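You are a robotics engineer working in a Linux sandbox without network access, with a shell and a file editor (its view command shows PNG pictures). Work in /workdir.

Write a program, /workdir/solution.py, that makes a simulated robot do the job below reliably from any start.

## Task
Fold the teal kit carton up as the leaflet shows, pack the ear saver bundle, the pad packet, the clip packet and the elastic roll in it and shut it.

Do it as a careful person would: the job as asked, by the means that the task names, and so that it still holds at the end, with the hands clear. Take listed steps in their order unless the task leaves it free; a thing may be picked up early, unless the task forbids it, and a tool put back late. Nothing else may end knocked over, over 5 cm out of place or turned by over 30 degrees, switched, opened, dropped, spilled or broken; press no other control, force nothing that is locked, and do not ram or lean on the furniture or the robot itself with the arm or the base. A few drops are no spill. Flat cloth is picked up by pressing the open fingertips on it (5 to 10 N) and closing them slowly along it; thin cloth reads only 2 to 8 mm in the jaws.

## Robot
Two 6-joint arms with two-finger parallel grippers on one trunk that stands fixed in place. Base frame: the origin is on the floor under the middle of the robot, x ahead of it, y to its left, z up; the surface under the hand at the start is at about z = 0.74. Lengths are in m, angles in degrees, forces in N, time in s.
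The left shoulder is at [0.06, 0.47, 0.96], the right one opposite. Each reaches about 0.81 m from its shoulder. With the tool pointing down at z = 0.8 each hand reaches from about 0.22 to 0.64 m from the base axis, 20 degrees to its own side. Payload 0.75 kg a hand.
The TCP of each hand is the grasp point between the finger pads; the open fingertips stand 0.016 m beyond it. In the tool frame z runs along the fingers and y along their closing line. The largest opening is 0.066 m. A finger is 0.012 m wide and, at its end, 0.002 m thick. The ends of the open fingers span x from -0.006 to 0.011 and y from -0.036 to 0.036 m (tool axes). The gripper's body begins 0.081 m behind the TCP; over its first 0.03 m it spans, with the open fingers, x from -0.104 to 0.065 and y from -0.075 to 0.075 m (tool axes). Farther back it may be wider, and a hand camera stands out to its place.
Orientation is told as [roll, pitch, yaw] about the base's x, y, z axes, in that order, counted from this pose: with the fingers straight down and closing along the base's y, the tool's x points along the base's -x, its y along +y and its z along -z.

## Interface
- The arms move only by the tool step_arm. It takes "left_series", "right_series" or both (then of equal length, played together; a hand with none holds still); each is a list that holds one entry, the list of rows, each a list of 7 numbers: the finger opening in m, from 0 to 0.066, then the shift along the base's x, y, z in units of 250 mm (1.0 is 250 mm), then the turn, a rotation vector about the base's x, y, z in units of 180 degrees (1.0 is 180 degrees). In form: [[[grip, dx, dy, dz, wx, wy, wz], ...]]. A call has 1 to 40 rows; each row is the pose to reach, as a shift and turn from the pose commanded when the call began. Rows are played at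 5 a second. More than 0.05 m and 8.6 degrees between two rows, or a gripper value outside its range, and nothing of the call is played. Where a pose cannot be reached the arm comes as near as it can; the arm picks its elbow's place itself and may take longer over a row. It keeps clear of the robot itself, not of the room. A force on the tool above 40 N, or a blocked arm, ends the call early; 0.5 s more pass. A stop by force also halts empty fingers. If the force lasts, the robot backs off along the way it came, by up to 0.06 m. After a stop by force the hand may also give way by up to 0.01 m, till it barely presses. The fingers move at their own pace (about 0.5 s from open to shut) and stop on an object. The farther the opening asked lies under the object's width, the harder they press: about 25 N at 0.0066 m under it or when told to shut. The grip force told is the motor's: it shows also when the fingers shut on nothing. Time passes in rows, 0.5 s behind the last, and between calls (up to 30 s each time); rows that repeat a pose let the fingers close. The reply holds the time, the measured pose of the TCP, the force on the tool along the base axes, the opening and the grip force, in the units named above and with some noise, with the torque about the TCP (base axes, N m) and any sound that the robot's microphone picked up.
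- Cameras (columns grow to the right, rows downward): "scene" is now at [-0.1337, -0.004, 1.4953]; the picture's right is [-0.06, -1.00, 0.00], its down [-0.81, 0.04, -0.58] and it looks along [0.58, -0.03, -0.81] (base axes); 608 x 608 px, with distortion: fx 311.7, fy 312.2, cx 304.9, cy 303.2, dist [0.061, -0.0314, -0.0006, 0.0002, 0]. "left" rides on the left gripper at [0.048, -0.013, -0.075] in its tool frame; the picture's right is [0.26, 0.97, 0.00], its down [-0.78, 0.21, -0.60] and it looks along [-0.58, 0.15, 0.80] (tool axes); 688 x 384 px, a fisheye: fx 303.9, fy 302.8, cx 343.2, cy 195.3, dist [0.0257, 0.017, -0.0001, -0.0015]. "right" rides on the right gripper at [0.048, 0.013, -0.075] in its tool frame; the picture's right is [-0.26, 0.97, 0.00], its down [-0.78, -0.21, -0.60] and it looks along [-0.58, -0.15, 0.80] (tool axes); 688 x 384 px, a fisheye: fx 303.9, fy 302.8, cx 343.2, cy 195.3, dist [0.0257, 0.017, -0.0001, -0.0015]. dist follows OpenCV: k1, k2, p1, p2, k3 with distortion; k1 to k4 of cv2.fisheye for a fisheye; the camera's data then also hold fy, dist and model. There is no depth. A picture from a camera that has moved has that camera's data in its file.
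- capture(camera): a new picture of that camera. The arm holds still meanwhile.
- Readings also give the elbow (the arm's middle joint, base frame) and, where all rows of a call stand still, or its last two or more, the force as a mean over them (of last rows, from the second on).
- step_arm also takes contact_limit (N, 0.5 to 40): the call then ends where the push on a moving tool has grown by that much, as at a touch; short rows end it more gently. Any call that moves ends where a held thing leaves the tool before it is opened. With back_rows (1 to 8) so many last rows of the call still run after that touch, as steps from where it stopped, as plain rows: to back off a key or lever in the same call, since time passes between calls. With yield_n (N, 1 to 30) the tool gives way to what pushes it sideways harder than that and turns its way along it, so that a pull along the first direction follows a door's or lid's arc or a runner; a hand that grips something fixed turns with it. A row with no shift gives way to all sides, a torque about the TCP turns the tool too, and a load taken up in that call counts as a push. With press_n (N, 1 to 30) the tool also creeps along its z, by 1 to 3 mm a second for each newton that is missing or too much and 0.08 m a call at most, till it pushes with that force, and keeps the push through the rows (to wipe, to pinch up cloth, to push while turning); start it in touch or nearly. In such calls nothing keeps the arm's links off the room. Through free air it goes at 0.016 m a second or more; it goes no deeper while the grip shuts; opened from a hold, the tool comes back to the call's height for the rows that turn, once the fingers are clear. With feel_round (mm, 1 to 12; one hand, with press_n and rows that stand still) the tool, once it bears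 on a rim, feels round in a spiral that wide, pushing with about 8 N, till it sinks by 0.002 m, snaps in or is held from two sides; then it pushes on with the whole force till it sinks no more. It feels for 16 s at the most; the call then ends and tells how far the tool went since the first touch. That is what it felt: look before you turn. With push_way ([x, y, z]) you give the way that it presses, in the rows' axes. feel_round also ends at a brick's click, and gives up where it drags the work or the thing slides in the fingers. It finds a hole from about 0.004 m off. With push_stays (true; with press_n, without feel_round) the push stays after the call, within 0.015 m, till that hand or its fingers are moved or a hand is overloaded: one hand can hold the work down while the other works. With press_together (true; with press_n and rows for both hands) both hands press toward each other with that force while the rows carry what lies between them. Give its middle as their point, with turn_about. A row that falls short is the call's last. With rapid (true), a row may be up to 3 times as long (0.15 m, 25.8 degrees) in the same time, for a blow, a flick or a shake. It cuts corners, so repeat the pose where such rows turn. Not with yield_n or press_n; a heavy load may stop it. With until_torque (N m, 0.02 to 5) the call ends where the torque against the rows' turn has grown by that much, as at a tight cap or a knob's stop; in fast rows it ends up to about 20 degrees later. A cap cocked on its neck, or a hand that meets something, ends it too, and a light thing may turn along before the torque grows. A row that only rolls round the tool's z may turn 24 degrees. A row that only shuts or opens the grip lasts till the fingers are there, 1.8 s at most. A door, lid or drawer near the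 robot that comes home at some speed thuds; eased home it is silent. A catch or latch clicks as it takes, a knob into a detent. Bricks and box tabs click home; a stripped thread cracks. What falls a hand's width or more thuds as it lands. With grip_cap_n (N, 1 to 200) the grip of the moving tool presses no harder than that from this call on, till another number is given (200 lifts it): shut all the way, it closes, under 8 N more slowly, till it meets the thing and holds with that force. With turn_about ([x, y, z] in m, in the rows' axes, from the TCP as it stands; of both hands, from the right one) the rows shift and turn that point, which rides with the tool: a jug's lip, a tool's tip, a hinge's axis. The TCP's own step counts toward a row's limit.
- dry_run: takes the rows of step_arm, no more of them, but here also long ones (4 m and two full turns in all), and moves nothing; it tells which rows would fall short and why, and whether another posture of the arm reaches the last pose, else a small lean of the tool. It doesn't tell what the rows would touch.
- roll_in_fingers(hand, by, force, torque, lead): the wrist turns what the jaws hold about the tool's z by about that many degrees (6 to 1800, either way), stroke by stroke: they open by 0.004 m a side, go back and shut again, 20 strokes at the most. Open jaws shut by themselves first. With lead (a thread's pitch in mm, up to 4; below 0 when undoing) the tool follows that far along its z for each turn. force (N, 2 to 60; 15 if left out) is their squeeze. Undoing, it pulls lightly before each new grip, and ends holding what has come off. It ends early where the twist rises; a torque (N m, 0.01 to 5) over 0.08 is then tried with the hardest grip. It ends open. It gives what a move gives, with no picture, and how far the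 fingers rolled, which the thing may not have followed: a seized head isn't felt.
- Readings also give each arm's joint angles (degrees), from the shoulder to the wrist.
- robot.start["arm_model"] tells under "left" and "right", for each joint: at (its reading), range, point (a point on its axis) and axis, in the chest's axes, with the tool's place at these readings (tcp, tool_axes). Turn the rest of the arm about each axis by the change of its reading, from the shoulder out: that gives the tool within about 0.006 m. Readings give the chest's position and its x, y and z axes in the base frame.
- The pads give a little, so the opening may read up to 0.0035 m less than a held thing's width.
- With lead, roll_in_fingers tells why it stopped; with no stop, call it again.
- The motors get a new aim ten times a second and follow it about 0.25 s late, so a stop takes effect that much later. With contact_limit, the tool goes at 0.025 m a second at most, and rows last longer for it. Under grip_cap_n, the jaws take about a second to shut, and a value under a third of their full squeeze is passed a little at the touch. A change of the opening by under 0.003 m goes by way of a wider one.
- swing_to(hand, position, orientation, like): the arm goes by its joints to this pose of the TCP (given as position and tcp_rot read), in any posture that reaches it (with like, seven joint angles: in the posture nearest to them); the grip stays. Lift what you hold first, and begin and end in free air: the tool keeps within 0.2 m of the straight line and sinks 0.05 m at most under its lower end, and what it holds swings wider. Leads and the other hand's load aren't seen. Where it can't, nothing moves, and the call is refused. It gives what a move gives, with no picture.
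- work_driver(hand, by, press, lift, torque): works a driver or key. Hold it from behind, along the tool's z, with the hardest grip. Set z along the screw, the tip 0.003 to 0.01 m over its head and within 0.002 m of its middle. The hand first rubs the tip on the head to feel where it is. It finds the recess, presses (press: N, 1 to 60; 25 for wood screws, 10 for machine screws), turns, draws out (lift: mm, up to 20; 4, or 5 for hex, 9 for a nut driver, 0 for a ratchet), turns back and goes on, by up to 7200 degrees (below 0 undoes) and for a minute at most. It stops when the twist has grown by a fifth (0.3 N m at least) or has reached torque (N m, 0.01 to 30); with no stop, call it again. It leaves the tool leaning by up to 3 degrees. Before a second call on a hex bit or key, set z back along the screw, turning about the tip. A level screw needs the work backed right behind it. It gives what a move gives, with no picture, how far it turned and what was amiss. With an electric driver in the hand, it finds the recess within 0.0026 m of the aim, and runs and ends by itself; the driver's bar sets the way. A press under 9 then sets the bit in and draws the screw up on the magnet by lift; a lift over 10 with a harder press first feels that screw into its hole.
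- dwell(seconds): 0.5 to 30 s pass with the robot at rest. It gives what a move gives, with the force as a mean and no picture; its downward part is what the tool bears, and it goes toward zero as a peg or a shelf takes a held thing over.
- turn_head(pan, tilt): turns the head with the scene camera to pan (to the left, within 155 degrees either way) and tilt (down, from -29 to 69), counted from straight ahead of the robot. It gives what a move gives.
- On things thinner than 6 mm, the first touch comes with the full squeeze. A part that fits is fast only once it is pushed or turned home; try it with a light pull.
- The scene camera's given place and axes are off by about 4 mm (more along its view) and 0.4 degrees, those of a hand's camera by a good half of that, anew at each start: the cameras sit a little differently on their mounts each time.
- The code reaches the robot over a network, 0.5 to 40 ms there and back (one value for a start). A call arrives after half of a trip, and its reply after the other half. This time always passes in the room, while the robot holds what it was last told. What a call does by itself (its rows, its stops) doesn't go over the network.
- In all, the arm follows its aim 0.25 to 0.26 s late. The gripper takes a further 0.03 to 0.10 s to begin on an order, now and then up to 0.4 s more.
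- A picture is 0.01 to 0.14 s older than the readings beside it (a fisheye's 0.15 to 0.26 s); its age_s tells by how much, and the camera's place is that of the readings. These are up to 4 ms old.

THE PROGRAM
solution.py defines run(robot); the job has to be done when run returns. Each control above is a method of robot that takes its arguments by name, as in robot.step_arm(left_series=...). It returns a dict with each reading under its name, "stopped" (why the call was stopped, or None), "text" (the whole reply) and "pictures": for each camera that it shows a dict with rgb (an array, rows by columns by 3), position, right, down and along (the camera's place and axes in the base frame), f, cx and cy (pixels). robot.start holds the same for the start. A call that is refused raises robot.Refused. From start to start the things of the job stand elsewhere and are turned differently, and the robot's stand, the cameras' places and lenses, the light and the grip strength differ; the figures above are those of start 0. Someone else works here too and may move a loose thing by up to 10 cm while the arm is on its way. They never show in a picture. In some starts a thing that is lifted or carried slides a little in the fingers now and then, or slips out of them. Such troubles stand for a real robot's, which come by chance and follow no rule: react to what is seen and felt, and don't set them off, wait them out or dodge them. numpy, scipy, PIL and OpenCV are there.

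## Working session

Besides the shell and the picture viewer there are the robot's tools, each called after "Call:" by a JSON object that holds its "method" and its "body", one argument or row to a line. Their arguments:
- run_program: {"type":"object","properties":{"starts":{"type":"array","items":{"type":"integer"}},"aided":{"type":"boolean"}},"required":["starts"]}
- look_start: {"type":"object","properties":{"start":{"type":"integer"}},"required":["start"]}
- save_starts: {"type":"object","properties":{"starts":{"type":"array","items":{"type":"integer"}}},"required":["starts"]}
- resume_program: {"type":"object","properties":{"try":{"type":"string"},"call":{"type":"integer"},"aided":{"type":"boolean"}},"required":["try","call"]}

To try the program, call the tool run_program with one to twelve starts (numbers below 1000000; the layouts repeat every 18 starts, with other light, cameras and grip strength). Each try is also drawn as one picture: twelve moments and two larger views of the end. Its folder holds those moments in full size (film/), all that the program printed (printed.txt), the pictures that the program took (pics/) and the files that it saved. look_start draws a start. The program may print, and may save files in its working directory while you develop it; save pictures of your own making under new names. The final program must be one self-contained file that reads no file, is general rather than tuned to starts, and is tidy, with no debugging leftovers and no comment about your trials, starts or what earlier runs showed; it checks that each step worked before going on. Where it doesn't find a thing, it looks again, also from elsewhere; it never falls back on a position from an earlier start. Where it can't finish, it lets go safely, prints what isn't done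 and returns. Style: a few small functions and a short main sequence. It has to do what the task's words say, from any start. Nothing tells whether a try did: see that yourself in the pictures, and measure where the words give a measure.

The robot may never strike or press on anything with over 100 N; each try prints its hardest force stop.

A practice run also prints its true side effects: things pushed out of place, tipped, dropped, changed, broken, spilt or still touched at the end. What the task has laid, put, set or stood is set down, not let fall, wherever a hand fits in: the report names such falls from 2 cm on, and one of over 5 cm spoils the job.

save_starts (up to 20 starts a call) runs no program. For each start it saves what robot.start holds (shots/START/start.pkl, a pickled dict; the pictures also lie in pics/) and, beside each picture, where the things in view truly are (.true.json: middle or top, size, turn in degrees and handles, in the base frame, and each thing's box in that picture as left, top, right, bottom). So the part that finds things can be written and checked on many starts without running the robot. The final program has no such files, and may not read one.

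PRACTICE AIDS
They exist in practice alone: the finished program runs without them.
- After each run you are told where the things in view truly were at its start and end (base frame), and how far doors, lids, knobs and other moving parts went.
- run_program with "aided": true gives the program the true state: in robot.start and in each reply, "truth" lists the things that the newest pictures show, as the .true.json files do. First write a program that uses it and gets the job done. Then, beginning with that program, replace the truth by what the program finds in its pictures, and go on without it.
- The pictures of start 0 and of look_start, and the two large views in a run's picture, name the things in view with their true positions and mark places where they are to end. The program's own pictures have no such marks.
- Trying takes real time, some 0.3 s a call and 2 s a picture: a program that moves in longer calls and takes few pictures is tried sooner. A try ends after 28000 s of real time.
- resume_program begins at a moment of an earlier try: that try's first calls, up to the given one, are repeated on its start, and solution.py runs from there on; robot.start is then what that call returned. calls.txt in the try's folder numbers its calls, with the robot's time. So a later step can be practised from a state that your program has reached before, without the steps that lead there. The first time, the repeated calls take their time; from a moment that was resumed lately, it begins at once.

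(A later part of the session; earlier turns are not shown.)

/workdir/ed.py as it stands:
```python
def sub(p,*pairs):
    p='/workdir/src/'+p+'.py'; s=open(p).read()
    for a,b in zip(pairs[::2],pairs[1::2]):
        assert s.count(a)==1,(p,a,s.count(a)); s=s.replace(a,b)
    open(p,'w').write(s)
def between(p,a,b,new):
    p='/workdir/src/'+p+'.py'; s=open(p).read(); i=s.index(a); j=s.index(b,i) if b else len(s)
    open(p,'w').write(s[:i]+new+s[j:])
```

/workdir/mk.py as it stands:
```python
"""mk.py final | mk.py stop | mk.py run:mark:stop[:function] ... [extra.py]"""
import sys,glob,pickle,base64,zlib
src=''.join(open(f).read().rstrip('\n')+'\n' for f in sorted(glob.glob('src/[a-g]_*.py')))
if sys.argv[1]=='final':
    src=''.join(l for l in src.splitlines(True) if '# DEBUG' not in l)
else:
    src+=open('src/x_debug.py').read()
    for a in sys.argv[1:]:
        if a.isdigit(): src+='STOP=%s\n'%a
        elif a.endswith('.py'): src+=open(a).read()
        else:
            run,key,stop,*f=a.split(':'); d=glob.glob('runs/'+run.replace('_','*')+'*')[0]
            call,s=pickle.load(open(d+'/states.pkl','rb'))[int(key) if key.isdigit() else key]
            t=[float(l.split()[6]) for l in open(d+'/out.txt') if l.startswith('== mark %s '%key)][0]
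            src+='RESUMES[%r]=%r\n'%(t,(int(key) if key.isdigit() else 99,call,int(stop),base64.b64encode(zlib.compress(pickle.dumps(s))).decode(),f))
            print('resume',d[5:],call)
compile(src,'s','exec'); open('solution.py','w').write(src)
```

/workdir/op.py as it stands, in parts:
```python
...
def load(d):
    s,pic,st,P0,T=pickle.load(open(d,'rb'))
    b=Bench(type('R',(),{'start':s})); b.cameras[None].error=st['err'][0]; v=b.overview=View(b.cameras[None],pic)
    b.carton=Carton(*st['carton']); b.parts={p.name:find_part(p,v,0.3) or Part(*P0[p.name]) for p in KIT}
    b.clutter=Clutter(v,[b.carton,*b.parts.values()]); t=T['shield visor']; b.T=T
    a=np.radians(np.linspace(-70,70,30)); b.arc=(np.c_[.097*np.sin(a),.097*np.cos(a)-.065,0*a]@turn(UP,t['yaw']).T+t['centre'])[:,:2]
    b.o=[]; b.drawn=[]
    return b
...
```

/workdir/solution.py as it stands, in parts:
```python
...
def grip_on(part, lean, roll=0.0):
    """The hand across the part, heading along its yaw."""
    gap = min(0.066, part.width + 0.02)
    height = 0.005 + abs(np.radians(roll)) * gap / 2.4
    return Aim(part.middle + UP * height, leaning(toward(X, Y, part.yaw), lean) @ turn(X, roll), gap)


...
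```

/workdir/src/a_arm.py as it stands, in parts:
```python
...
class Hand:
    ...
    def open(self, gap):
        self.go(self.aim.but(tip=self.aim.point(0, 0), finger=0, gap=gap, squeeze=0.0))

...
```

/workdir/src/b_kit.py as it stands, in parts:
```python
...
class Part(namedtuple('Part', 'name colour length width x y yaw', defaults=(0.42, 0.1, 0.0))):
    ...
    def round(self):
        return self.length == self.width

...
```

Call:
{"method": "resume_program", "body": {
  "try": "117_start347",
  "call": 363,
  "aided": true
}}

```text
start 347: the program ran to its end; ended at 889 s after 111 calls; force stops 2, the hardest at 40 N; side effects: none; picture: runs/120_start347/film.png
truly, at the start (base frame, m): teal kit carton middle [0.374, -0.347, 0.741], turned 174.0 degrees; ear saver bundle middle [0.441, 0.112, 0.75], turned -64.0 degrees; teal kit carton inside top [0.374, -0.349, 0.743], turned 174.0 degrees; pad packet middle [0.442, -0.023, 0.751], turned -1.0 degrees; clip packet middle [0.54, -0.014, 0.751], turned -126.0 degrees; elastic roll middle [0.345, -0.071, 0.75], turned 86.0 degrees; teal kit carton left side middle [0.496, -0.361, 0.741], turned to 0.0 degrees (shut 90.0, open 0.0); teal kit carton front wall middle [0.388, -0.22, 0.741], turned to -0.0 degrees (shut 90.0, open 0.0); teal kit carton left front ear middle [0.51, -0.234, 0.741], turned to -0.0 degrees (shut 90.0, open 0.0); teal kit carton wall top middle [0.391, -0.19, 0.741], turned to -0.0 degrees (shut 90.0, open 0.0); teal kit carton back wall middle [0.36, -0.475, 0.741], turned to -0.0 degrees (shut 90.0, open 0.0); teal kit carton right side middle [0.252, -0.334, 0.741], turned to 0.0 degrees (shut 90.0, open 0.0); teal kit carton inner wall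 middle [0.395, -0.161, 0.741], turned to -0.0 degrees (shut 90.0, open 0.0); teal kit carton left back ear middle [0.482, -0.488, 0.741], turned to 0.0 degrees (shut 90.0, open 0.0); teal kit carton right front ear middle [0.266, -0.207, 0.741], turned to -0.0 degrees (shut 90.0, open 0.0); teal kit carton right back ear middle [0.238, -0.461, 0.741], turned to 0.0 degrees (shut 90.0, open 0.0)
truly, at the end (base frame, m): teal kit carton middle [0.374, -0.022, 0.741], turned 179.0 degrees; ear saver bundle middle [0.376, 0.032, 0.753], turned -178.0 degrees; teal kit carton inside top [0.374, -0.023, 0.743], turned 179.0 degrees; pad packet middle [0.415, -0.042, 0.754], turned -92.0 degrees; clip packet middle [0.331, -0.076, 0.754], turned -91.0 degrees; elastic roll middle [0.336, -0.014, 0.753], turned 56.0 degrees; teal kit carton wall top middle [0.376, 0.077, 0.795], turned to 85.7 degrees (shut 90.0, open 0.0); teal kit carton inner wall middle [0.376, 0.073, 0.769], turned to 93.5 degrees (shut 90.0, open 0.0); teal kit carton front wall middle [0.376, 0.08, 0.768], turned to 89.5 degrees (shut 90.0, open 0.0); teal kit carton right side middle [0.278, -0.019, 0.768], turned to 91.0 degrees (shut 90.0, open 0.0); teal kit carton lid flap middle [0.366, -0.358, 0.84], turned to 68.7 degrees (shut 90.0, open 0.0); teal kit carton left side middle [0.47, -0.024, 0.768], turned to 90.7 degrees (shut 90.0, open 0.0); teal kit carton right back ear middle [0.305, -0.117, 0.768], turned to 92.2 degrees (shut 90.0, open 0.0); teal kit carton left back ear middle [0.438, -0.121, 0.768], turned to 91.3 degrees (shut 90.0, open 0.0); teal kit carton back wall middle [0.371, -0.148, 0.75], turned to 19.2 degrees (shut 90.0, open 0.0); teal kit carton right lid wing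 middle [0.28, -0.26, 0.809], turned to 99.1 degrees (shut 90.0, open 0.0)
truly, parts that move: teal kit carton left side turns from 90 (shut) to 0 (open) degrees: 0 at the start, 0 to 143.7 on the way, 90.7 at the end; teal kit carton front wall turns from 90 (shut) to 0 (open) degrees: -0 at the start, -0 to 90.5 on the way, 89.5 at the end; teal kit carton left front ear turns from 90 (shut) to 0 (open) degrees: -0 at the start, -16.5 to 154.7 on the way, 89.6 at the end; teal kit carton wall top turns from 90 (shut) to 0 (open) degrees: -0 at the start, -0.1 to 93.7 on the way, 85.7 at the end; teal kit carton back wall turns from 90 (shut) to 0 (open) degrees: -0 at the start, -1.6 to 83.2 on the way, 19.2 at the end; teal kit carton right side turns from 90 (shut) to 0 (open) degrees: 0 at the start, 0 to 150 on the way, 91 at the end; teal kit carton inner wall turns from 90 (shut) to 0 (open) degrees: -0 at the start, -0.1 to 109.1 on the way, 93.5 at the end; teal kit carton left back ear turns from 90 (shut) to 0 (open) degrees: 0 at the start, -16.7 to 172 on the way, 91.3 at the end
```

```bash
cd /workdir && cat runs/120_start347/out.txt | cut -c1-220 | head -80; python3 mk.py final; wc solution.py; grep -n "DEBUG\|truth\|say(\|rep(" solution.py | head; python3 -m pyflakes solution.py 2>&1 | head
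```

```text
move ear saver bundle left yaw -90 roll 0 lean 12 to 0.380 0.032 0
  close look False
  part not seen
   ear  398,270/-92 s0.37 err 1,5/0 z10
376 see 377,-15/179.5 err 3,6/0.5 rfe=81(90) lfe=83(90)
move ear saver bundle left yaw -92 roll -29 lean 0 to 0.378 0.035 0
   ear  392,272/-90 s0.35 err -5,7/2 z10
381 at part l e0,0,0 F-1 g43.9/0 wt=86 iw=94 fw=90 ls=91 rs=91 lf=69 lfe=90 rfe=90 lbe=91 rbe=92 rlw=99 llw=97 C374,-21,741/179/0
   ear  408,270/-92 s0.42 err -3,6/-1 z10
388 see 376,-16/179.4 err 2,5/0.4 rfe=81(90) lfe=83(90)
move ear saver bundle left yaw -92 roll -29 lean 0 to 0.378 0.032 0
   ear  408,270/-92 s0.42 err -3,6/-1 z10
393 at part l e1,-1,1 F0 g44.1/0 
   ear  423,270/-94 s0.46 err -3,8/-1 z10
400 see 376,-16/179.4 err 2,5/0.4 rfe=81(90) lfe=83(90)
move ear saver bundle left yaw 86 roll 19 lean 12 to 0.375 0.035 0
   ear  423,267/86 s0.54 err -3,5/-1 z10
405 at part l e-1,-1,1 F-2 g44.3/0 
408 carried l e0,1,4 F-1 g25.2/14 
  follow [ 0.001 -0.001  0.   ]
   ear  381,39/2 s0.43 err 5,6/0 z13
418 see 376,-16/179.3 err 2,5/0.3 rfe=81(90) lfe=83(90)
move pad packet left yaw -58 roll 0 lean 12 to 0.415 -0.035 -90
  close look False
   pad  558,155/-58 s0.47 err -1,10/2 z11
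425 at part l e-1,0,1 F-1 g65.9/0 
427 carried l e1,-1,8 F0 g46.4/15 bw=19 
  follow [0.002 0.    0.   ]
   pad  419,-40/-92 s0.55 err 4,2/0 z14
437 see 377,-15/179.4 err 3,7/0.4 rfe=81(90) lfe=83(90)
move clip packet left yaw 300 roll -8 lean 12 to 0.335 -0.070 -90
  close look False
   clip 480,160/298 s0.50 err -1,9/0 z11
444 at part l e0,-1,1 F0 g60.1/0 
446 carried l e1,0,6 F-2 g40.1/16 
  follow [-0.    -0.002  0.   ]
   clip 335,-74/-90 s0.51 err 4,2/1 z14
456 see 377,-15/179.4 err 3,7/0.4 rfe=81(90) lfe=83(90)
move elastic roll left yaw -50 roll 0 lean 12 to 0.338 -0.010 -90
   elas 330,172/-50 s0.62 err -1,4/0 z10
461 at part l e0,0,0 F0 g65.7/0 
463 carried l e0,0,5 F-1 g49.1/16 
  follow [-0.  0.  0.]
   elas 337,-12/-90 s0.69 err 1,2/0 z13
473 see 377,-16/179.3 err 3,6/0.3 rfe=81(90) lfe=83(90)
== mark 10 call 474 t 888.7 
 1687  9828 80093 solution.py
python3.13: No module named pyflakes
```

View /workdir/runs/120_start347/film.png

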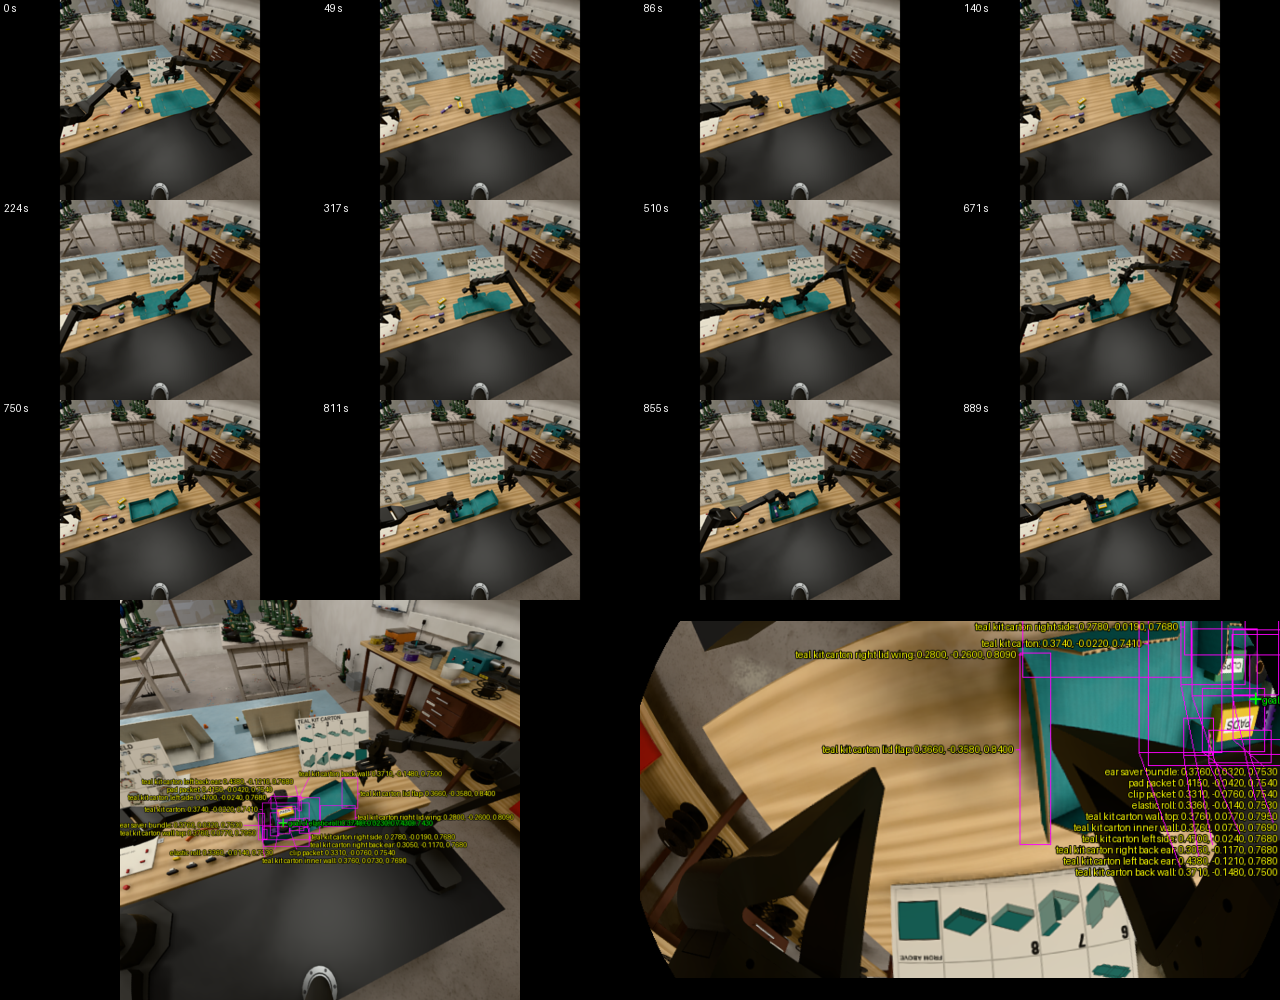

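```bash
cd /workdir && sed -n 1,50p runs/120_start347/calls.txt | cut -c1-150 | tail -5; grep -n "^ *38[0-5]\|^ *39[2-6]\|^ *40[4-8]" runs/120_start347/calls.txt | cut -c1-200; ls runs/120_start347/pics | head -40; grep -n "def lies_there" -A22 src/*.py | cut -d- -f3- ; cat pv.py
```

```text
46 66.4 s step_arm
47 68.1 s step_arm
48 69.4 s step_arm
49 71.1 s step_arm
50 73.0 s step_arm
380:380 757.0 s capture
381:381 760.0 s step_arm
382:382 763.6 s step_arm
383:383 764.9 s step_arm
384:384 766.6 s step_arm
385:385 768.5 s step_arm
392:392 771.5 s capture
393:393 774.4 s step_arm
394:394 777.7 s step_arm
395:395 779.0 s step_arm
396:396 780.8 s step_arm
404:404 791.6 s capture
405:405 794.6 s step_arm
406:406 797.0 s step_arm
407:407 797.0 s capture
408:408 801.9 s step_arm
422_left.json
422_left.png
426_scene.json
426_scene.png
427_scene.json
427_scene.png
428_left.json
428_left.png
432_left.json
432_left.png
438_left.json
438_left.png
439_scene.json
439_scene.png
440_left.json
440_left.png
444_left.json
444_left.png
450_left.json
450_left.png
451_scene.json
451_scene.png
452_left.json
452_left.png
456_left.json
456_left.png
459_left.json
459_left.png
461_scene.json
461_scene.png
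462_left.json
462_left.png
468_left.json
468_left.png
469_scene.json
469_scene.png
470_left.json
470_left.png
475_left.json
475_left.png
src/c_see.py:281:def lies_there(part, view):
    """Whether little of the bare table or the carton shows where the part should be."""
    core = ~widened(~drawn([view.cast(part.outlines()[0])]), 0.008)
    return (view.colours['wood'] | view.colours['teal'])[core].mean() < 0.2
"""pv.py run call... : montage of captured pictures (scene cropped)"""
import pickle,sys,glob,cv2,numpy as np
d=glob.glob('runs/'+sys.argv[1].replace('_','*')+'*')[0]
s,L=pickle.load(open(d+'/log.pkl','rb')); R=[]; base=0
for a in sys.argv[2:]:
    if a[0]=='b': base=int(a[1:]); continue
    n,k,r=L[int(a)-1-base]; im=np.array(r['pictures'][k['camera']]['rgb'])[:,:,::-1].astype('uint8')
    if k['camera']=='scene': im=cv2.resize(im[220:388,150:450],(688,384),interpolation=cv2.INTER_CUBIC)
    im=im.copy(); cv2.putText(im,a,(5,20),0,.7,(0,0,255),2); R.append(im)
R+=[R[0]*0]*(len(R)%2); cv2.imwrite('pics/a.png',np.vstack([np.hstack(R[i:i+2]) for i in range(0,len(R),2)]))
```

```bash
cd /workdir && python3 - <<'E'
import pickle,numpy as np
s,L=pickle.load(open('runs/120_start347/log.pkl','rb'))
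print(len(L))
for i,(n,k,r) in enumerate(L[:48]):
    c=i+364
    if n=='step_arm':
        print(c,n,np.round(r['left_position'],3),r['left_tcp_rot'],r['left_width'],r['left_grip_force'],r['left_contact_force'],r['stopped'],[ (t['name'],t.get('middle')) for t in r.get('truth',[]) if 'bundle' in t['name']])
    else: print(c,n,k)
E
python3 pv.py 120_347 b363 365 367 380 392 404 407
```

```text
111
364 swing_to {'hand': 'left', 'position': [0.3804585524214582, -0.018184361363396503, 0.8599625356797891], 'orientation': [-21.296731990878254, -0.6668548109421082, 4.022362701393291]}
365 swing_to {'hand': 'right', 'position': [0.3705542202685679, -0.3457380849696381, 0.9720072219161829], 'orientation': [-9.798842938691294, -0.35304678288102853, -1.3922622840891705]}
366 step_arm [ 0.377 -0.014  0.842] [-19.5, 0.5, 3.9] 0.0 16.2 [-2.8, 2.9, -1.2] None [('ear saver bundle', None)]
367 dry_run {'left_series': [[[0.044, 0.07595612131492513, 0.8789391399535671, -0.08449066858550758, 0.0513027210526171, -0.14446415681027144, -0.4776712591786197], [0.044, 0.07842556566828374, 0.8799964404077325, -0.3855489302958457, 0.052272650177477856, -0.1441076531993134, -0.4776154975061036]]]}
368 dry_run {'left_series': [[[0.044, -0.034020297409572686, 0.15578341622717337, -0.08294015875412786, 0.10598168593583004, -0.058247581291976935, 0.011511215712551582], [0.044, -0.033692890426975985, 0.15415373990441594, -0.3833941151441409, 0.10590353773079425, -0.05798601985101655, 0.01162400995592912]]]}
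369 step_arm [0.4   0.201 0.841] [0.5, -13.0, -86.1] 0.0657 0.0 [7.4, -6.4, -2.4] None [('ear saver bundle', None)]
370 step_arm [0.4   0.202 0.816] [0.7, -13.0, -86.5] 0.0657 0.2 [3.2, -3.0, -0.5] None [('ear saver bundle', None)]
371 capture {'camera': 'left'}
372 step_arm [0.4   0.202 0.843] [0.6, -12.8, -86.1] 0.0657 0.2 [3.0, -1.9, -3.5] None [('ear saver bundle', None)]
373 step_arm [0.305 0.392 0.968] [-0.9, -2.0, 3.7] 0.0657 0.0 [4.4, -2.3, 2.1] None [('ear saver bundle', None)]
374 capture {'camera': 'scene'}
375 capture {'camera': 'scene'}
376 capture {'camera': 'left'}
377 dry_run {'left_series': [[[0.044, 0.3277788837452402, -0.5367169780189516, -0.506463155626367, 0.13184683046067713, -0.1327610283218677, -0.49508440738593784], [0.044, 0.3176247998385331, -0.5352277919540946, -0.8138350210405458, 0.1285230126767954, -0.12786392275607578, -0.49577215809925823]]]}
378 dry_run {'left_series': [[[0.044, 0.2688714692863201, -1.4747754284734582, -0.5344093059503328, -0.0036346332952253463, 0.01002118863708271, -0.00018792289334862439], [0.044, 0.2700520157162549, -1.4760789378551789, -0.8346840908260527, -0.0035919303860684464, 0.009956048103590428, 2.2488393783014047e-06]]]}
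379 step_arm [0.391 0.277 0.852] [29.4, -4.0, -89.6] 0.0657 0.0 [3.6, -3.9, 0.3] None [('ear saver bundle', None)]
380 capture {'camera': 'left'}
381 step_arm [0.381 0.261 0.769] [27.9, -3.7, -87.4] 0.0439 0.0 [-0.1, 0.3, -1.8] None [('ear saver bundle', None)]
382 step_arm [0.383 0.259 0.774] [28.6, -4.2, -87.3] 0.0 16.0 [-1.7, 0.8, 4.0] None [('ear saver bundle', None)]
383 step_arm [0.383 0.259 0.774] [28.7, -4.3, -87.2] 0.034 0.1 [-1.6, 2.6, 4.2] None [('ear saver bundle', None)]
384 step_arm [0.382 0.26  0.829] [28.5, -4.1, -87.6] 0.034 0.1 [-1.0, 0.4, -3.5] None [('ear saver bundle', None)]
385 step_arm [0.384 0.28  0.85 ] [28.9, -4.1, -87.5] 0.0659 0.1 [2.1, -2.2, -3.8] None [('ear saver bundle', None)]
386 capture {'camera': 'left'}
387 capture {'camera': 'scene'}
388 capture {'camera': 'left'}
389 dry_run {'left_series': [[[0.044, 0.04622107446961432, -0.08016321114323599, -0.048440658546076154, 0.004288029334113076, 0.004848814823509167, -0.010884786473110648], [0.044, 0.036338801688811984, -0.07938875304823245, -0.3556191481029334, 0.004929671641281332, 0.009972747950935605, -0.010691368027807974]]]}
390 dry_run {'left_series': [[[0.044, -0.05380466806614215, -1.027843434897961, -0.07696092323086656, -0.12970240141374048, 0.1478347302474245, 0.4844448051197892], [0.044, -0.052630345915356314, -1.029152986195821, -0.37723037523636904, -0.12976893246987997, 0.14772373598454347, 0.4846197533114324]]]}
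391 step_arm [0.401 0.278 0.851] [29.4, -4.0, -89.5] 0.0659 0.1 [1.5, -3.0, -0.9] None [('ear saver bundle', None)]
392 capture {'camera': 'left'}
393 step_arm [0.397 0.258 0.771] [28.5, -4.0, -89.4] 0.0441 0.0 [1.3, -3.8, -0.4] None [('ear saver bundle', None)]
394 step_arm [0.399 0.256 0.775] [29.1, -4.5, -89.3] 0.0 15.8 [0.5, -0.2, 3.6] None [('ear saver bundle', None)]
395 step_arm [0.398 0.257 0.775] [28.7, -4.3, -89.2] 0.034 0.1 [-3.0, 2.1, 2.7] None [('ear saver bundle', None)]
396 step_arm [0.399 0.258 0.83 ] [28.9, -3.9, -89.4] 0.034 0.0 [3.5, -4.1, -2.7] None [('ear saver bundle', None)]
397 step_arm [0.401 0.278 0.851] [29.4, -4.0, -89.3] 0.0659 0.1 [5.3, -5.3, -1.2] None [('ear saver bundle', None)]
398 capture {'camera': 'left'}
399 capture {'camera': 'scene'}
400 capture {'camera': 'left'}
401 dry_run {'left_series': [[[0.044, 0.020110632479386492, -0.037443010052607306, -0.0481310805567996, -0.20107477515932376, 0.023452173544929865, 0.4379727923641534], [0.044, 0.05557436634323154, -0.08282848862428671, -0.06429753831293272, -0.41296191479560623, -0.029916850721721896, 0.8679697520996609], [0.044, 0.05345634725419868, -0.08491673364670782, -0.36646992084777397, -0.4111514621957092, -0.02924776330016091, 0.8692309137118142]]]}
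402 dry_run {'left_series': [[[0.044, -0.14521132935321712, -1.0099344460359054, -0.08068635311843009, -0.1794924075731693, 0.10222294216050981, 0.4759427831370457], [0.044, -0.1449109261206447, -1.0115685996272807, -0.3811560033492247, -0.1794225442150947, 0.10245080218414292, 0.47615347819613]]]}
403 step_arm [0.414 0.219 0.85 ] [-20.7, -8.7, 89.3] 0.0659 0.1 [2.8, -3.2, 0.6] None [('ear saver bundle', None)]
404 capture {'camera': 'left'}
405 step_arm [0.416 0.251 0.768] [-20.4, -8.5, 89.1] 0.0443 0.0 [-1.2, 1.0, -2.0] None [('ear saver bundle', None)]
406 step_arm [0.417 0.252 0.769] [-20.8, -8.6, 89.3] 0.0258 15.0 [1.2, -1.0, 0.1] None [('ear saver bundle', None)]
407 capture {'camera': 'left'}
408 step_arm [0.367 0.024 0.846] [-3.3, -12.8, 4.4] 0.0252 13.8 [-7.9, 13.3, -1.0] None [('ear saver bundle', None)]
409 capture {'camera': 'scene'}
410 capture {'camera': 'left'}
411 step_arm [0.367 0.023 0.842] [-3.0, -12.5, 3.8] 0.0252 13.7 [-4.8, 9.3, -2.1] None [('ear saver bundle', None)]Traceback (most recent call last):
  File "/workdir/pv.py", line 7, in <module>
    n,k,r=L[int(a)-1-base]; im=np.array(r['pictures'][k['camera']]['rgb'])[:,:,::-1].astype('uint8')
                                                      ~^^^^^^^^^^
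KeyError: 'camera'
```

```bash
cd /workdir && python3 pv.py 120_347 b363 371 380 386 392 404 407
```

```text
(no output)
```

View /workdir/pics/a.png

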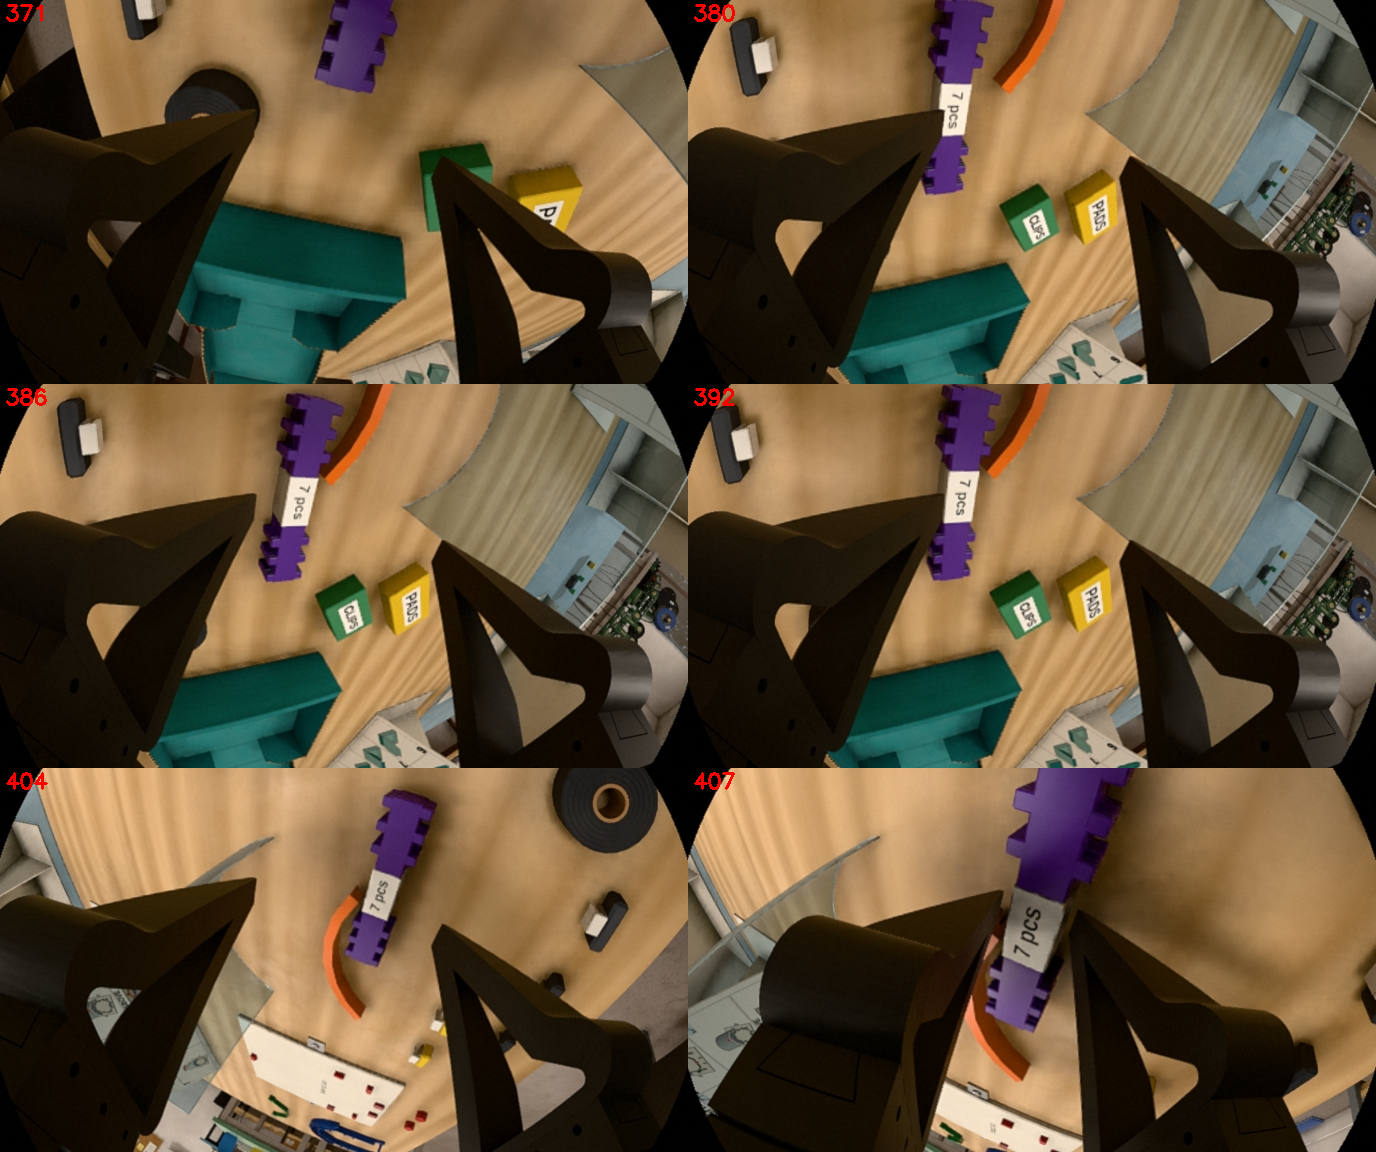

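```bash
cd /workdir && grep -A4 "bundle.*roll -\?\(29\|19\)" runs/1[01]*/out.txt | grep "move\|carried" | cut -c1-150 | tail -40; cat op.py | head -40
```

```text
runs/108_start111/out.txt:move ear saver bundle left yaw -78 roll 19 lean 0 to 0.275 0.180 -90
runs/108_start111/out.txt-72 carried l e0,0,-3 F-3 g24.4/16 
runs/108_start123/out.txt:move ear saver bundle left yaw 176 roll -19 lean 12 to 0.372 0.022 0
runs/111_start109/out.txt:move ear saver bundle left yaw 18 roll 19 lean 0 to 0.480 0.145 0
runs/111_start109/out.txt-71 carried l e0,0,-3 F-2 g25.3/15 
runs/111_start112/out.txt:move ear saver bundle left yaw -6 roll -19 lean 12 to 0.375 0.027 0
runs/111_start112/out.txt:move ear saver bundle left yaw -8 roll -19 lean 12 to 0.375 0.027 0
runs/111_start112/out.txt-361 carried l e0,1,4 F0 g25.1/15 
runs/112_start318/out.txt:move ear saver bundle right yaw 36 roll -19 lean 0 to 0.290 0.070 120
runs/112_start318/out.txt-102 carried r e-1,0,-2 F-3 g24.6/16 
runs/112_start318/out.txt:move ear saver bundle right yaw 90 roll 29 lean 0 to 0.290 0.070 120
runs/112_start318/out.txt-263 carried r e0,4,11 F2 g0.0/3 
runs/112_start318/out.txt:move ear saver bundle right yaw 90 roll 29 lean 0 to 0.290 0.070 120
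runs/112_start318/out.txt-289 carried r e-1,-1,4 F-3 g22.1/15 
runs/112_start325/out.txt:move ear saver bundle left yaw 18 roll 19 lean 0 to 0.520 0.150 15
runs/112_start325/out.txt-72 carried l e1,0,2 F0 g25.3/14 
runs/112_start327/out.txt:move ear saver bundle left yaw -80 roll 19 lean 0 to 0.275 0.180 -90
runs/112_start327/out.txt-72 carried l e-1,1,-3 F-5 g26.0/15 
runs/113_start330/out.txt:move ear saver bundle left yaw -84 roll 19 lean 12 to 0.375 0.025 0
runs/113_start330/out.txt-319 carried l e0,0,5 F-1 g25.5/15 
runs/113_start334/out.txt:move ear saver bundle left yaw -50 roll 19 lean 12 to 0.380 0.027 0
runs/113_start334/out.txt-331 carried l e0,-2,8 F0 g24.1/14 
runs/113_start341/out.txt:move ear saver bundle left yaw -74 roll 19 lean 0 to 0.320 0.185 -105
runs/113_start341/out.txt-46 carried l e0,-1,-1 F-2 g26.7/16 
runs/113_start344/out.txt:move ear saver bundle left yaw -90 roll -29 lean 0 to 0.375 0.027 0
runs/113_start344/out.txt-409 carried l e1,0,6 F0 g23.8/14 
runs/114_start325/out.txt:move ear saver bundle left yaw 18 roll 19 lean 0 to 0.550 0.160 -75
runs/114_start325/out.txt-45 carried l e-1,0,0 F0 g0.0/0 
runs/114_start341/out.txt:move ear saver bundle left yaw -74 roll 19 lean 0 to 0.320 0.185 -105
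runs/114_start341/out.txt-46 carried l e0,-2,-1 F-3 g26.4/15 
runs/114_start345/out.txt:move ear saver bundle left yaw -80 roll 19 lean 0 to 0.275 0.180 -90
runs/114_start345/out.txt-48 carried l e1,-1,-3 F-5 g24.8/15 
runs/117_start325/out.txt:move ear saver bundle left yaw 18 roll 19 lean 0 to 0.550 0.160 -75
runs/117_start325/out.txt-46 carried l e-1,0,1 F-1 g25.3/14 
runs/117_start361/out.txt:move ear saver bundle left yaw 18 roll 19 lean 0 to 0.565 0.165 -90
runs/117_start361/out.txt-46 carried l e-2,-1,1 F-1 g24.8/15 
runs/117_start363/out.txt:move ear saver bundle left yaw -80 roll 19 lean 0 to 0.275 0.180 -90
runs/117_start363/out.txt-52 carried l e-1,-1,-3 F-5 g24.8/14 
runs/117_start366/out.txt:move ear saver bundle left yaw -84 roll 19 lean 12 to 0.365 0.030 0
runs/117_start366/out.txt-357 carried l e0,-1,5 F-1 g24.6/16 
"""offline planning on saved overviews"""
import sys,time; A=sys.argv[1:]
exec(open('cv.py').read().split("if __name__")[0].replace('a-c','a-f')); say=lambda *a:0
Hand.can_reach=lambda s,a:s.leeway(a)>=0
SB=Bench.stand_by
def cn(a): return np.r_[corners(a),np.outer((-.036,.036),a.axes[:,1])]
Bench.locate=lambda *a:0
bring=lambda *a:0
def load(d):
    s,pic,st,P0,T=pickle.load(open(d,'rb'))
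    b=Bench(type('R',(),{'start':s})); b.cameras[None].error=st['err'][0]; v=b.overview=View(b.cameras[None],pic)
    b.carton=Carton(*st['carton']); b.parts={p.name:find_part(p,v,0.3) or Part(*P0[p.name]) for p in KIT}
    b.clutter=Clutter(v,[b.carton,*b.parts.values()]); t=T['shield visor']; b.T=T
    a=np.radians(np.linspace(-70,70,30)); b.arc=(np.c_[.097*np.sin(a),.097*np.cos(a)-.065,0*a]@turn(UP,t['yaw']).T+t['centre'])[:,:2]
    b.o=[]; b.drawn=[]
    return b
def move(b,h,part,roll,lean,placed,floor):
    high=UP*(0.068 if floor else 0.032); g=grip_on(part,lean,roll); o=''; P=[]
    for st,en in ((h.aim,g.moved(UP*.08)),(g.moved(high),grip_on(placed,lean).moved(high))):
        W=clear_way(b,h,st,en); k='' if len(W)==4 and W[1] is W[2] else '!' if len(W)==3 else 'e' if W[1].tip is W[2].tip else 's'
        o+='/'+k+('%d'%round((W[0].tip-st.tip)[2]*100)).strip('0'); W=[st,*W]
        P+=[g_.tip+cn(g_) for u,v in zip(W,W[1:]) for g_ in h.route(u,v,0.01,5)]
    P=np.vstack(P+[g_.tip+cn(g_) for g_ in (g,grip_on(placed,lean))]); P=P[P[:,2]<0.9]; h.aim=grip_on(placed,lean).moved(UP*.08)
    b.parts[part.name]=placed; b.o.append('%s%s%d:%d%s'%(part.name[:2],'RL'[h is b.left] if not floor else 'I',lean,min(99,cKDTree(b.arc).query(P[:,:2])[0].min()*1000),o.rstrip('/')))
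    b.drawn.append(placed)
    if len(b.o)>11: raise Failed('LOOP')
def sb(b,*hs):
    def go(h,*W,**k):
        W=[h.aim,*W]; h.aim=W[-1]; G=[g for u,v in zip(W,W[1:]) for g in h.route(u,v,0.01,5)]
        P=np.vstack([g.tip+cn(g) for g in G]); P=P[P[:,2]<0.91]; c=cKDTree(b.arc).query(P[:,:2])[0].min()*1000 if len(P) else 99
        if c<40 or min(map(h.leeway,G))<0: b.o.append('[sb%s:%d,%d]'%(h.side[0],c,min(map(h.leeway,G))))
    Hand.go=go; SB(b,*hs)
Bench.stand_by=sb
def one(d):
    b=load(d); t0=time.time(); sb(b); v=b.overview
    try: make_room(b); b.carton=PACKING_PLACE; pack(b)
    except Failed as e: b.o.append(str(e))
    print(d[3:6],d[-7:-4],*b.o,'%.0fs'%(time.time()-t0),flush=True)
    px=v.project(np.dstack([GRID,np.full(GRID.shape[:2],TABLE)])).astype(np.float32); im=cv2.remap(v.rgb,px,None,cv2.INTER_CUBIC).clip(0,255).astype('uint8')[:,:,::-1].copy()
    cv2.drawContours(im,cv2.findContours(b.clutter.wary.astype('uint8'),cv2.RETR_LIST,cv2.CHAIN_APPROX_NONE)[0],-1,(0,0,255),1)
```

```bash
cd /workdir && python3 - <<'E'
from ed import *
sub('f_pack',"abs(np.radians(roll)) * gap / 2.4","abs(np.radians(roll)) * gap / 3.5")
E
python3 mk.py final; cp -r src old/src_1425; cat > unused.py <<'E'
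import ast,re,collections
src=open('solution.py').read(); t=ast.parse(src)
names=collections.Counter(re.findall(r'[A-Za-z_]\w*',re.sub(r'""".*?"""','',src,flags=re.S)))
for n in ast.walk(t):
    if isinstance(n,(ast.FunctionDef,ast.ClassDef)) and names[n.name]<2 and not n.name.startswith('__'): print('unused',n.name)
    if isinstance(n,ast.FunctionDef):
        used={m.id for m in ast.walk(n) if isinstance(m,ast.Name) and isinstance(m.ctx,ast.Load)}
        for a in n.args.args+n.args.kwonlyargs:
            if a.arg not in used and a.arg not in('self','_'): print('unused arg',n.name,a.arg)
        for m in ast.walk(n):
            if isinstance(m,ast.Name) and isinstance(m.ctx,ast.Store) and m.id not in used and m.id!='_': print('unused var',n.name,m.id)
        if n.end_lineno-n.lineno>28: print('long',n.name,n.end_lineno-n.lineno)
for n in t.body:
    if isinstance(n,ast.Assign):
        for m in ast.walk(n.targets[0]):
            if isinstance(m,ast.Name) and names[m.id]<2: print('unused const',m.id)
    if isinstance(n,(ast.Import,ast.ImportFrom)):
        for a in n.names:
            if names[a.asname or a.name]<2: print('unused import',a.name)
import builtins
defined={m.id for m in ast.walk(t) if isinstance(m,ast.Name) and isinstance(m.ctx,ast.Store)}|{m.name for m in ast.walk(t) if isinstance(m,(ast.FunctionDef,ast.ClassDef,ast.ExceptHandler))}|{m.arg for m in ast.walk(t) if isinstance(m,ast.arg)}|{(m.asname or m.name) for m in ast.walk(t) if isinstance(m,ast.alias)}|set(dir(builtins))
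print('undefined',{m.id for m in ast.walk(t) if isinstance(m,ast.Name)}-defined)
print(max(map(len,src.splitlines())),len(src.splitlines()))
E
python3 unused.py; grep -n "open(\|print(\|import " solution.py | grep -v "hand.open\|\.open("
```

```text
unused run
undefined set()
140 1687
2:import re
3:from collections import namedtuple
4:from contextlib import suppress
5:from functools import cached_property, partial
6:from itertools import islice, product
8:import cv2
9:import numpy as np
10:from scipy import ndimage
11:from scipy.optimize import least_squares
12:from scipy.spatial import cKDTree
13:from scipy.spatial.transform import Rotation
267:    def open(self, gap):
1685:            print(f'Stopped: {trouble}. Not done: {", ".join(name for name, _ in STEPS[done:])}.')
1687:    print('The carton is folded, packed and shut.')
```

Call:
{"method": "run_program", "body": {
  "starts": [400,401,402,403,404,405,406,407,408,409,410,411],
  "aided": false
}}

```text
start 400: the program ran to its end; ended at 896 s after 462 calls; force stops 1, the hardest at 40 N; side effects: none; picture: runs/121_start400/film.png
truly, at the start (base frame, m): teal kit carton middle [0.319, -0.191, 0.741], turned 176.0 degrees; ear saver bundle middle [0.409, 0.223, 0.75], turned -7.0 degrees; teal kit carton inside top [0.319, -0.193, 0.743], turned 176.0 degrees; pad packet middle [0.515, 0.031, 0.751], turned 90.0 degrees; clip packet middle [0.273, 0.116, 0.751], turned -52.0 degrees; elastic roll middle [0.437, 0.118, 0.75], turned 30.0 degrees; wide pad middle [0.245, 0.28, 0.749], turned -85.0 degrees; teal kit carton front wall middle [0.327, -0.063, 0.741], turned to -0.0 degrees (shut 90.0, open 0.0); teal kit carton inner wall middle [0.331, -0.004, 0.741], turned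 to 0.0 degrees (shut 90.0, open 0.0); teal kit carton wall top middle [0.329, -0.034, 0.741], turned to -0.0 degrees (shut 90.0, open 0.0); teal kit carton left side middle [0.442, -0.199, 0.741], turned to 0.0 degrees (shut 90.0, open 0.0); teal kit carton left front ear middle [0.45, -0.072, 0.741], turned to -0.0 degrees (shut 90.0, open 0.0); teal kit carton right side middle [0.196, -0.184, 0.741], turned to 0.0 degrees (shut 90.0, open 0.0); wide pad middle [0.245, 0.35, 0.749], turned -88.0 degrees; teal kit carton right front ear middle [0.205, -0.056, 0.741], turned to -0.0 degrees (shut 90.0, open 0.0); shield visor middle [0.499, 0.39, 0.82], turned -93.0 degrees
truly, at the end (base frame, m): teal kit carton middle [0.382, -0.013, 0.741], turned 180.0 degrees; teal kit carton inside top [0.382, -0.015, 0.743], turned 180.0 degrees; temple pad middle [0.3, 0.415, 0.749], turned -86.0 degrees; wide pad middle [0.245, 0.42, 0.749], turned -94.0 degrees; temple pad middle [0.3, 0.48, 0.749], turned -93.0 degrees; wide pad middle [0.245, 0.35, 0.749], turned -88.0 degrees; chin guard middle [0.391, 0.39, 0.747], turned -88.0 degrees; wide pad middle [0.245, 0.49, 0.749], turned -87.0 degrees; shield visor middle [0.499, 0.39, 0.82], turned -93.0 degrees; wide pad middle [0.245, 0.28, 0.749], turned -85.0 degrees; teal kit carton right back ear middle [0.314, -0.112, 0.768], turned to 89.5 degrees (shut 90.0, open 0.0); teal kit carton back wall middle [0.381, -0.116, 0.768], turned to 87.8 degrees (shut 90.0, open 0.0); teal kit carton wall top middle [0.382, 0.085, 0.794], turned to 91.2 degrees (shut 90.0, open 0.0); teal kit carton front wall middle [0.382, 0.088, 0.768], turned to 89.5 degrees (shut 90.0, open 0.0); teal kit carton inner wall middle [0.382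, 0.081, 0.768], turned to 88.0 degrees (shut 90.0, open 0.0); teal kit carton lid middle [0.381, -0.02, 0.792], turned to 93.8 degrees (shut 90.0, open 0.0)
truly, parts that move: teal kit carton front wall turns from 90 (shut) to 0 (open) degrees: -0 at the start, -0 to 90.5 on the way, 89.5 at the end; teal kit carton inner wall turns from 90 (shut) to 0 (open) degrees: 0 at the start, -0.1 to 110.3 on the way, 88 at the end; teal kit carton wall top turns from 90 (shut) to 0 (open) degrees: -0 at the start, -0.1 to 96.3 on the way, 91.2 at the end; teal kit carton left side turns from 90 (shut) to 0 (open) degrees: 0 at the start, -0.1 to 142 on the way, 90.7 at the end; teal kit carton left front ear turns from 90 (shut) to 0 (open) degrees: -0 at the start, -12.3 to 153 on the way, 89.6 at the end; teal kit carton right side turns from 90 (shut) to 0 (open) degrees: 0 at the start, -0.1 to 151.3 on the way, 90.3 at the end; teal kit carton right front ear turns from 90 (shut) to 0 (open) degrees: -0 at the start, -39.8 to 152.3 on the way, 89.6 at the end; teal kit carton lid turns from 90 (shut) to 0 (open) degrees: 0 at the start, -1.7 to 93.8 on the way, 93.8 at the end
The carton is folded, packed and shut.

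start 401: the program ran to its end; ended at 923 s after 471 calls; force stops 2, the hardest at 40 N; side effects: none; picture: runs/121_start401/film.png
truly, at the start (base frame, m): teal kit carton middle [0.374, -0.348, 0.741], turned 174.0 degrees; ear saver bundle middle [0.441, 0.112, 0.75], turned -64.0 degrees; teal kit carton inside top [0.374, -0.349, 0.743], turned 174.0 degrees; pad packet middle [0.442, -0.023, 0.751], turned -1.0 degrees; clip packet middle [0.54, -0.014, 0.751], turned -126.0 degrees; elastic roll middle [0.345, -0.071, 0.75], turned 86.0 degrees; teal kit carton right side middle [0.251, -0.334, 0.741], turned to 0.0 degrees (shut 90.0, open 0.0); teal kit carton front wall middle [0.388, -0.22, 0.741], turned to -0.0 degrees (shut 90.0, open 0.0); teal kit carton right front ear middle [0.266, -0.207, 0.741], turned to -0.0 degrees (shut 90.0, open 0.0); teal kit carton wall top middle [0.391, -0.19, 0.741], turned to -0.0 degrees (shut 90.0, open 0.0); teal kit carton inner wall middle [0.395, -0.161, 0.741], turned to -0.0 degrees (shut 90.0, open 0.0); teal kit carton back wall middle [0.36, -0.475, 0.741], turned to -0.0 degrees (shut 90.0, open 0.0); teal kit carton right back ear middle [0.237, -0.461, 0.741], turned to 0.0 degrees (shut 90.0, open 0.0); teal kit carton left side middle [0.496, -0.361, 0.741], turned to 0.0 degrees (shut 90.0, open 0.0); teal kit carton left front ear middle [0.51, -0.234, 0.741], turned to -0.0 degrees (shut 90.0, open 0.0); teal kit carton left back ear middle [0.482, -0.488, 0.741], turned to 0.0 degrees (shut 90.0, open 0.0)
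truly, at the end (base frame, m): teal kit carton middle [0.381, -0.022, 0.741], turned 179.0 degrees; teal kit carton inside top [0.381, -0.024, 0.743], turned 179.0 degrees; wide pad middle [0.295, 0.37, 0.749], turned -94.0 degrees; wide pad middle [0.295, 0.44, 0.749], turned -87.0 degrees; temple pad middle [0.35, 0.365, 0.749], turned -86.0 degrees; temple pad middle [0.35, 0.43, 0.749], turned -93.0 degrees; wide pad middle [0.295, 0.3, 0.749], turned -88.0 degrees; chin guard middle [0.441, 0.34, 0.747], turned -88.0 degrees; wide pad middle [0.295, 0.23, 0.749], turned -85.0 degrees; shield visor middle [0.549, 0.34, 0.82], turned -93.0 degrees; teal kit carton right back ear middle [0.312, -0.119, 0.768], turned to 90.3 degrees (shut 90.0, open 0.0); teal kit carton back wall middle [0.379, -0.125, 0.768], turned to 87.8 degrees (shut 90.0, open 0.0); teal kit carton wall top middle [0.383, 0.077, 0.794], turned to 90.7 degrees (shut 90.0, open 0.0); teal kit carton front wall middle [0.383, 0.08, 0.768], turned to 89.5 degrees (shut 90.0, open 0.0); teal kit carton inner wall middle [0.383, 0.073, 0.768], turned to 88.5 degrees (shut 90.0, open 0.0); teal kit carton lid middle [0.381, -0.029, 0.793], turned to 93.4 degrees (shut 90.0, open 0.0)
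truly, parts that move: teal kit carton right side turns from 90 (shut) to 0 (open) degrees: 0 at the start, -0.1 to 148.6 on the way, 90 at the end; teal kit carton front wall turns from 90 (shut) to 0 (open) degrees: -0 at the start, -0.9 to 90.5 on the way, 89.5 at the end; teal kit carton right front ear turns from 90 (shut) to 0 (open) degrees: -0 at the start, -29.8 to 148.2 on the way, 89.6 at the end; teal kit carton wall top turns from 90 (shut) to 0 (open) degrees: -0 at the start, -0.1 to 95.9 on the way, 90.7 at the end; teal kit carton inner wall turns from 90 (shut) to 0 (open) degrees: -0 at the start, -0.1 to 113.6 on the way, 88.5 at the end; teal kit carton back wall turns from 90 (shut) to 0 (open) degrees: -0 at the start, -1.9 to 90.7 on the way, 87.8 at the end; teal kit carton right back ear turns from 90 (shut) to 0 (open) degrees: 0 at the start, -30.3 to 172 on the way, 90.3 at the end; teal kit carton left side turns from 90 (shut) to 0 (open) degrees: 0 at the start, -0.1 to 145.4 on the way, 90.7 at the end
The carton is folded, packed and shut.

start 402: the program ran to its end; ended at 869 s after 432 calls; force stops 1, the hardest at 40 N; side effects: none; picture: runs/121_start402/film.png
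truly, at the start (base frame, m): teal kit carton middle [0.304, -0.138, 0.741], turned -179.0 degrees; ear saver bundle middle [0.243, 0.178, 0.75], turned -84.0 degrees; teal kit carton inside top [0.304, -0.14, 0.743], turned -179.0 degrees; pad packet middle [0.488, 0.204, 0.751], turned -149.0 degrees; clip packet middle [0.389, 0.292, 0.751], turned 84.0 degrees; elastic roll middle [0.558, 0.021, 0.75], turned 102.0 degrees; teal kit carton front wall middle [0.301, -0.01, 0.741], turned to -0.0 degrees (shut 90.0, open 0.0); teal kit carton left side middle [0.427, -0.136, 0.741], turned to 0.0 degrees (shut 90.0, open 0.0); teal kit carton left front ear middle [0.424, -0.009, 0.741], turned to -0.0 degrees (shut 90.0, open 0.0); teal kit carton wall top middle [0.301, 0.02, 0.741], turned to -0.0 degrees (shut 90.0, open 0.0); teal kit carton inner wall middle [0.3, 0.049, 0.741], turned to 0.0 degrees (shut 90.0, open 0.0); wide pad middle [0.245, 0.38, 0.749], turned -85.0 degrees; teal kit carton right side middle [0.18, -0.14, 0.741], turned to -0.0 degrees (shut 90.0, open 0.0); teal kit carton right front ear middle [0.178, -0.013, 0.741], turned to -0.0 degrees (shut 90.0, open 0.0); teal kit carton back wall middle [0.306, -0.267, 0.741], turned to -0.0 degrees (shut 90.0, open 0.0); teal kit carton left back ear middle [0.429, -0.264, 0.741], turned to 0.0 degrees (shut 90.0, open 0.0)
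truly, at the end (base frame, m): teal kit carton middle [0.365, -0.018, 0.741], turned -179.0 degrees; teal kit carton inside top [0.365, -0.02, 0.743], turned -179.0 degrees; wide pad middle [0.245, 0.38, 0.749], turned -85.0 degrees; wide pad middle [0.245, 0.45, 0.749], turned -88.0 degrees; temple pad middle [0.3, 0.515, 0.749], turned -86.0 degrees; wide pad middle [0.245, 0.52, 0.749], turned -94.0 degrees; chin guard middle [0.391, 0.49, 0.747], turned -88.0 degrees; shield visor middle [0.499, 0.49, 0.82], turned -93.0 degrees; temple pad middle [0.3, 0.58, 0.749], turned -93.0 degrees; wide pad middle [0.245, 0.59, 0.749], turned -87.0 degrees; teal kit carton back wall middle [0.367, -0.121, 0.768], turned to 87.8 degrees (shut 90.0, open 0.0); teal kit carton wall top middle [0.363, 0.08, 0.794], turned to 91.3 degrees (shut 90.0, open 0.0); teal kit carton front wall middle [0.363, 0.084, 0.768], turned to 89.5 degrees (shut 90.0, open 0.0); teal kit carton inner wall middle [0.363, 0.076, 0.768], turned to 87.9 degrees (shut 90.0, open 0.0); teal kit carton lid middle [0.365, -0.025, 0.791], turned to 94.2 degrees (shut 90.0, open 0.0); teal kit carton right lid wing middle [0.276, -0.024, 0.77], turned to 98.4 degrees (shut 90.0, open 0.0)
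truly, parts that move: teal kit carton front wall turns from 90 (shut) to 0 (open) degrees: -0 at the start, -0.2 to 90.5 on the way, 89.5 at the end; teal kit carton left side turns from 90 (shut) to 0 (open) degrees: 0 at the start, -0.1 to 144.6 on the way, 89.9 at the end; teal kit carton left front ear turns from 90 (shut) to 0 (open) degrees: -0 at the start, -18.6 to 152.8 on the way, 89.6 at the end; teal kit carton wall top turns from 90 (shut) to 0 (open) degrees: -0 at the start, -0.1 to 91.8 on the way, 91.3 at the end; teal kit carton inner wall turns from 90 (shut) to 0 (open) degrees: 0 at the start, -0.1 to 109.7 on the way, 87.9 at the end; teal kit carton right side turns from 90 (shut) to 0 (open) degrees: -0 at the start, -0.1 to 149.6 on the way, 90.5 at the end; teal kit carton right front ear turns from 90 (shut) to 0 (open) degrees: -0 at the start, -33 to 150.8 on the way, 89.6 at the end; teal kit carton back wall turns from 90 (shut) to 0 (open) degrees: -0 at the start, -2.7 to 90.5 on the way, 87.8 at the end
The carton is folded, packed and shut.

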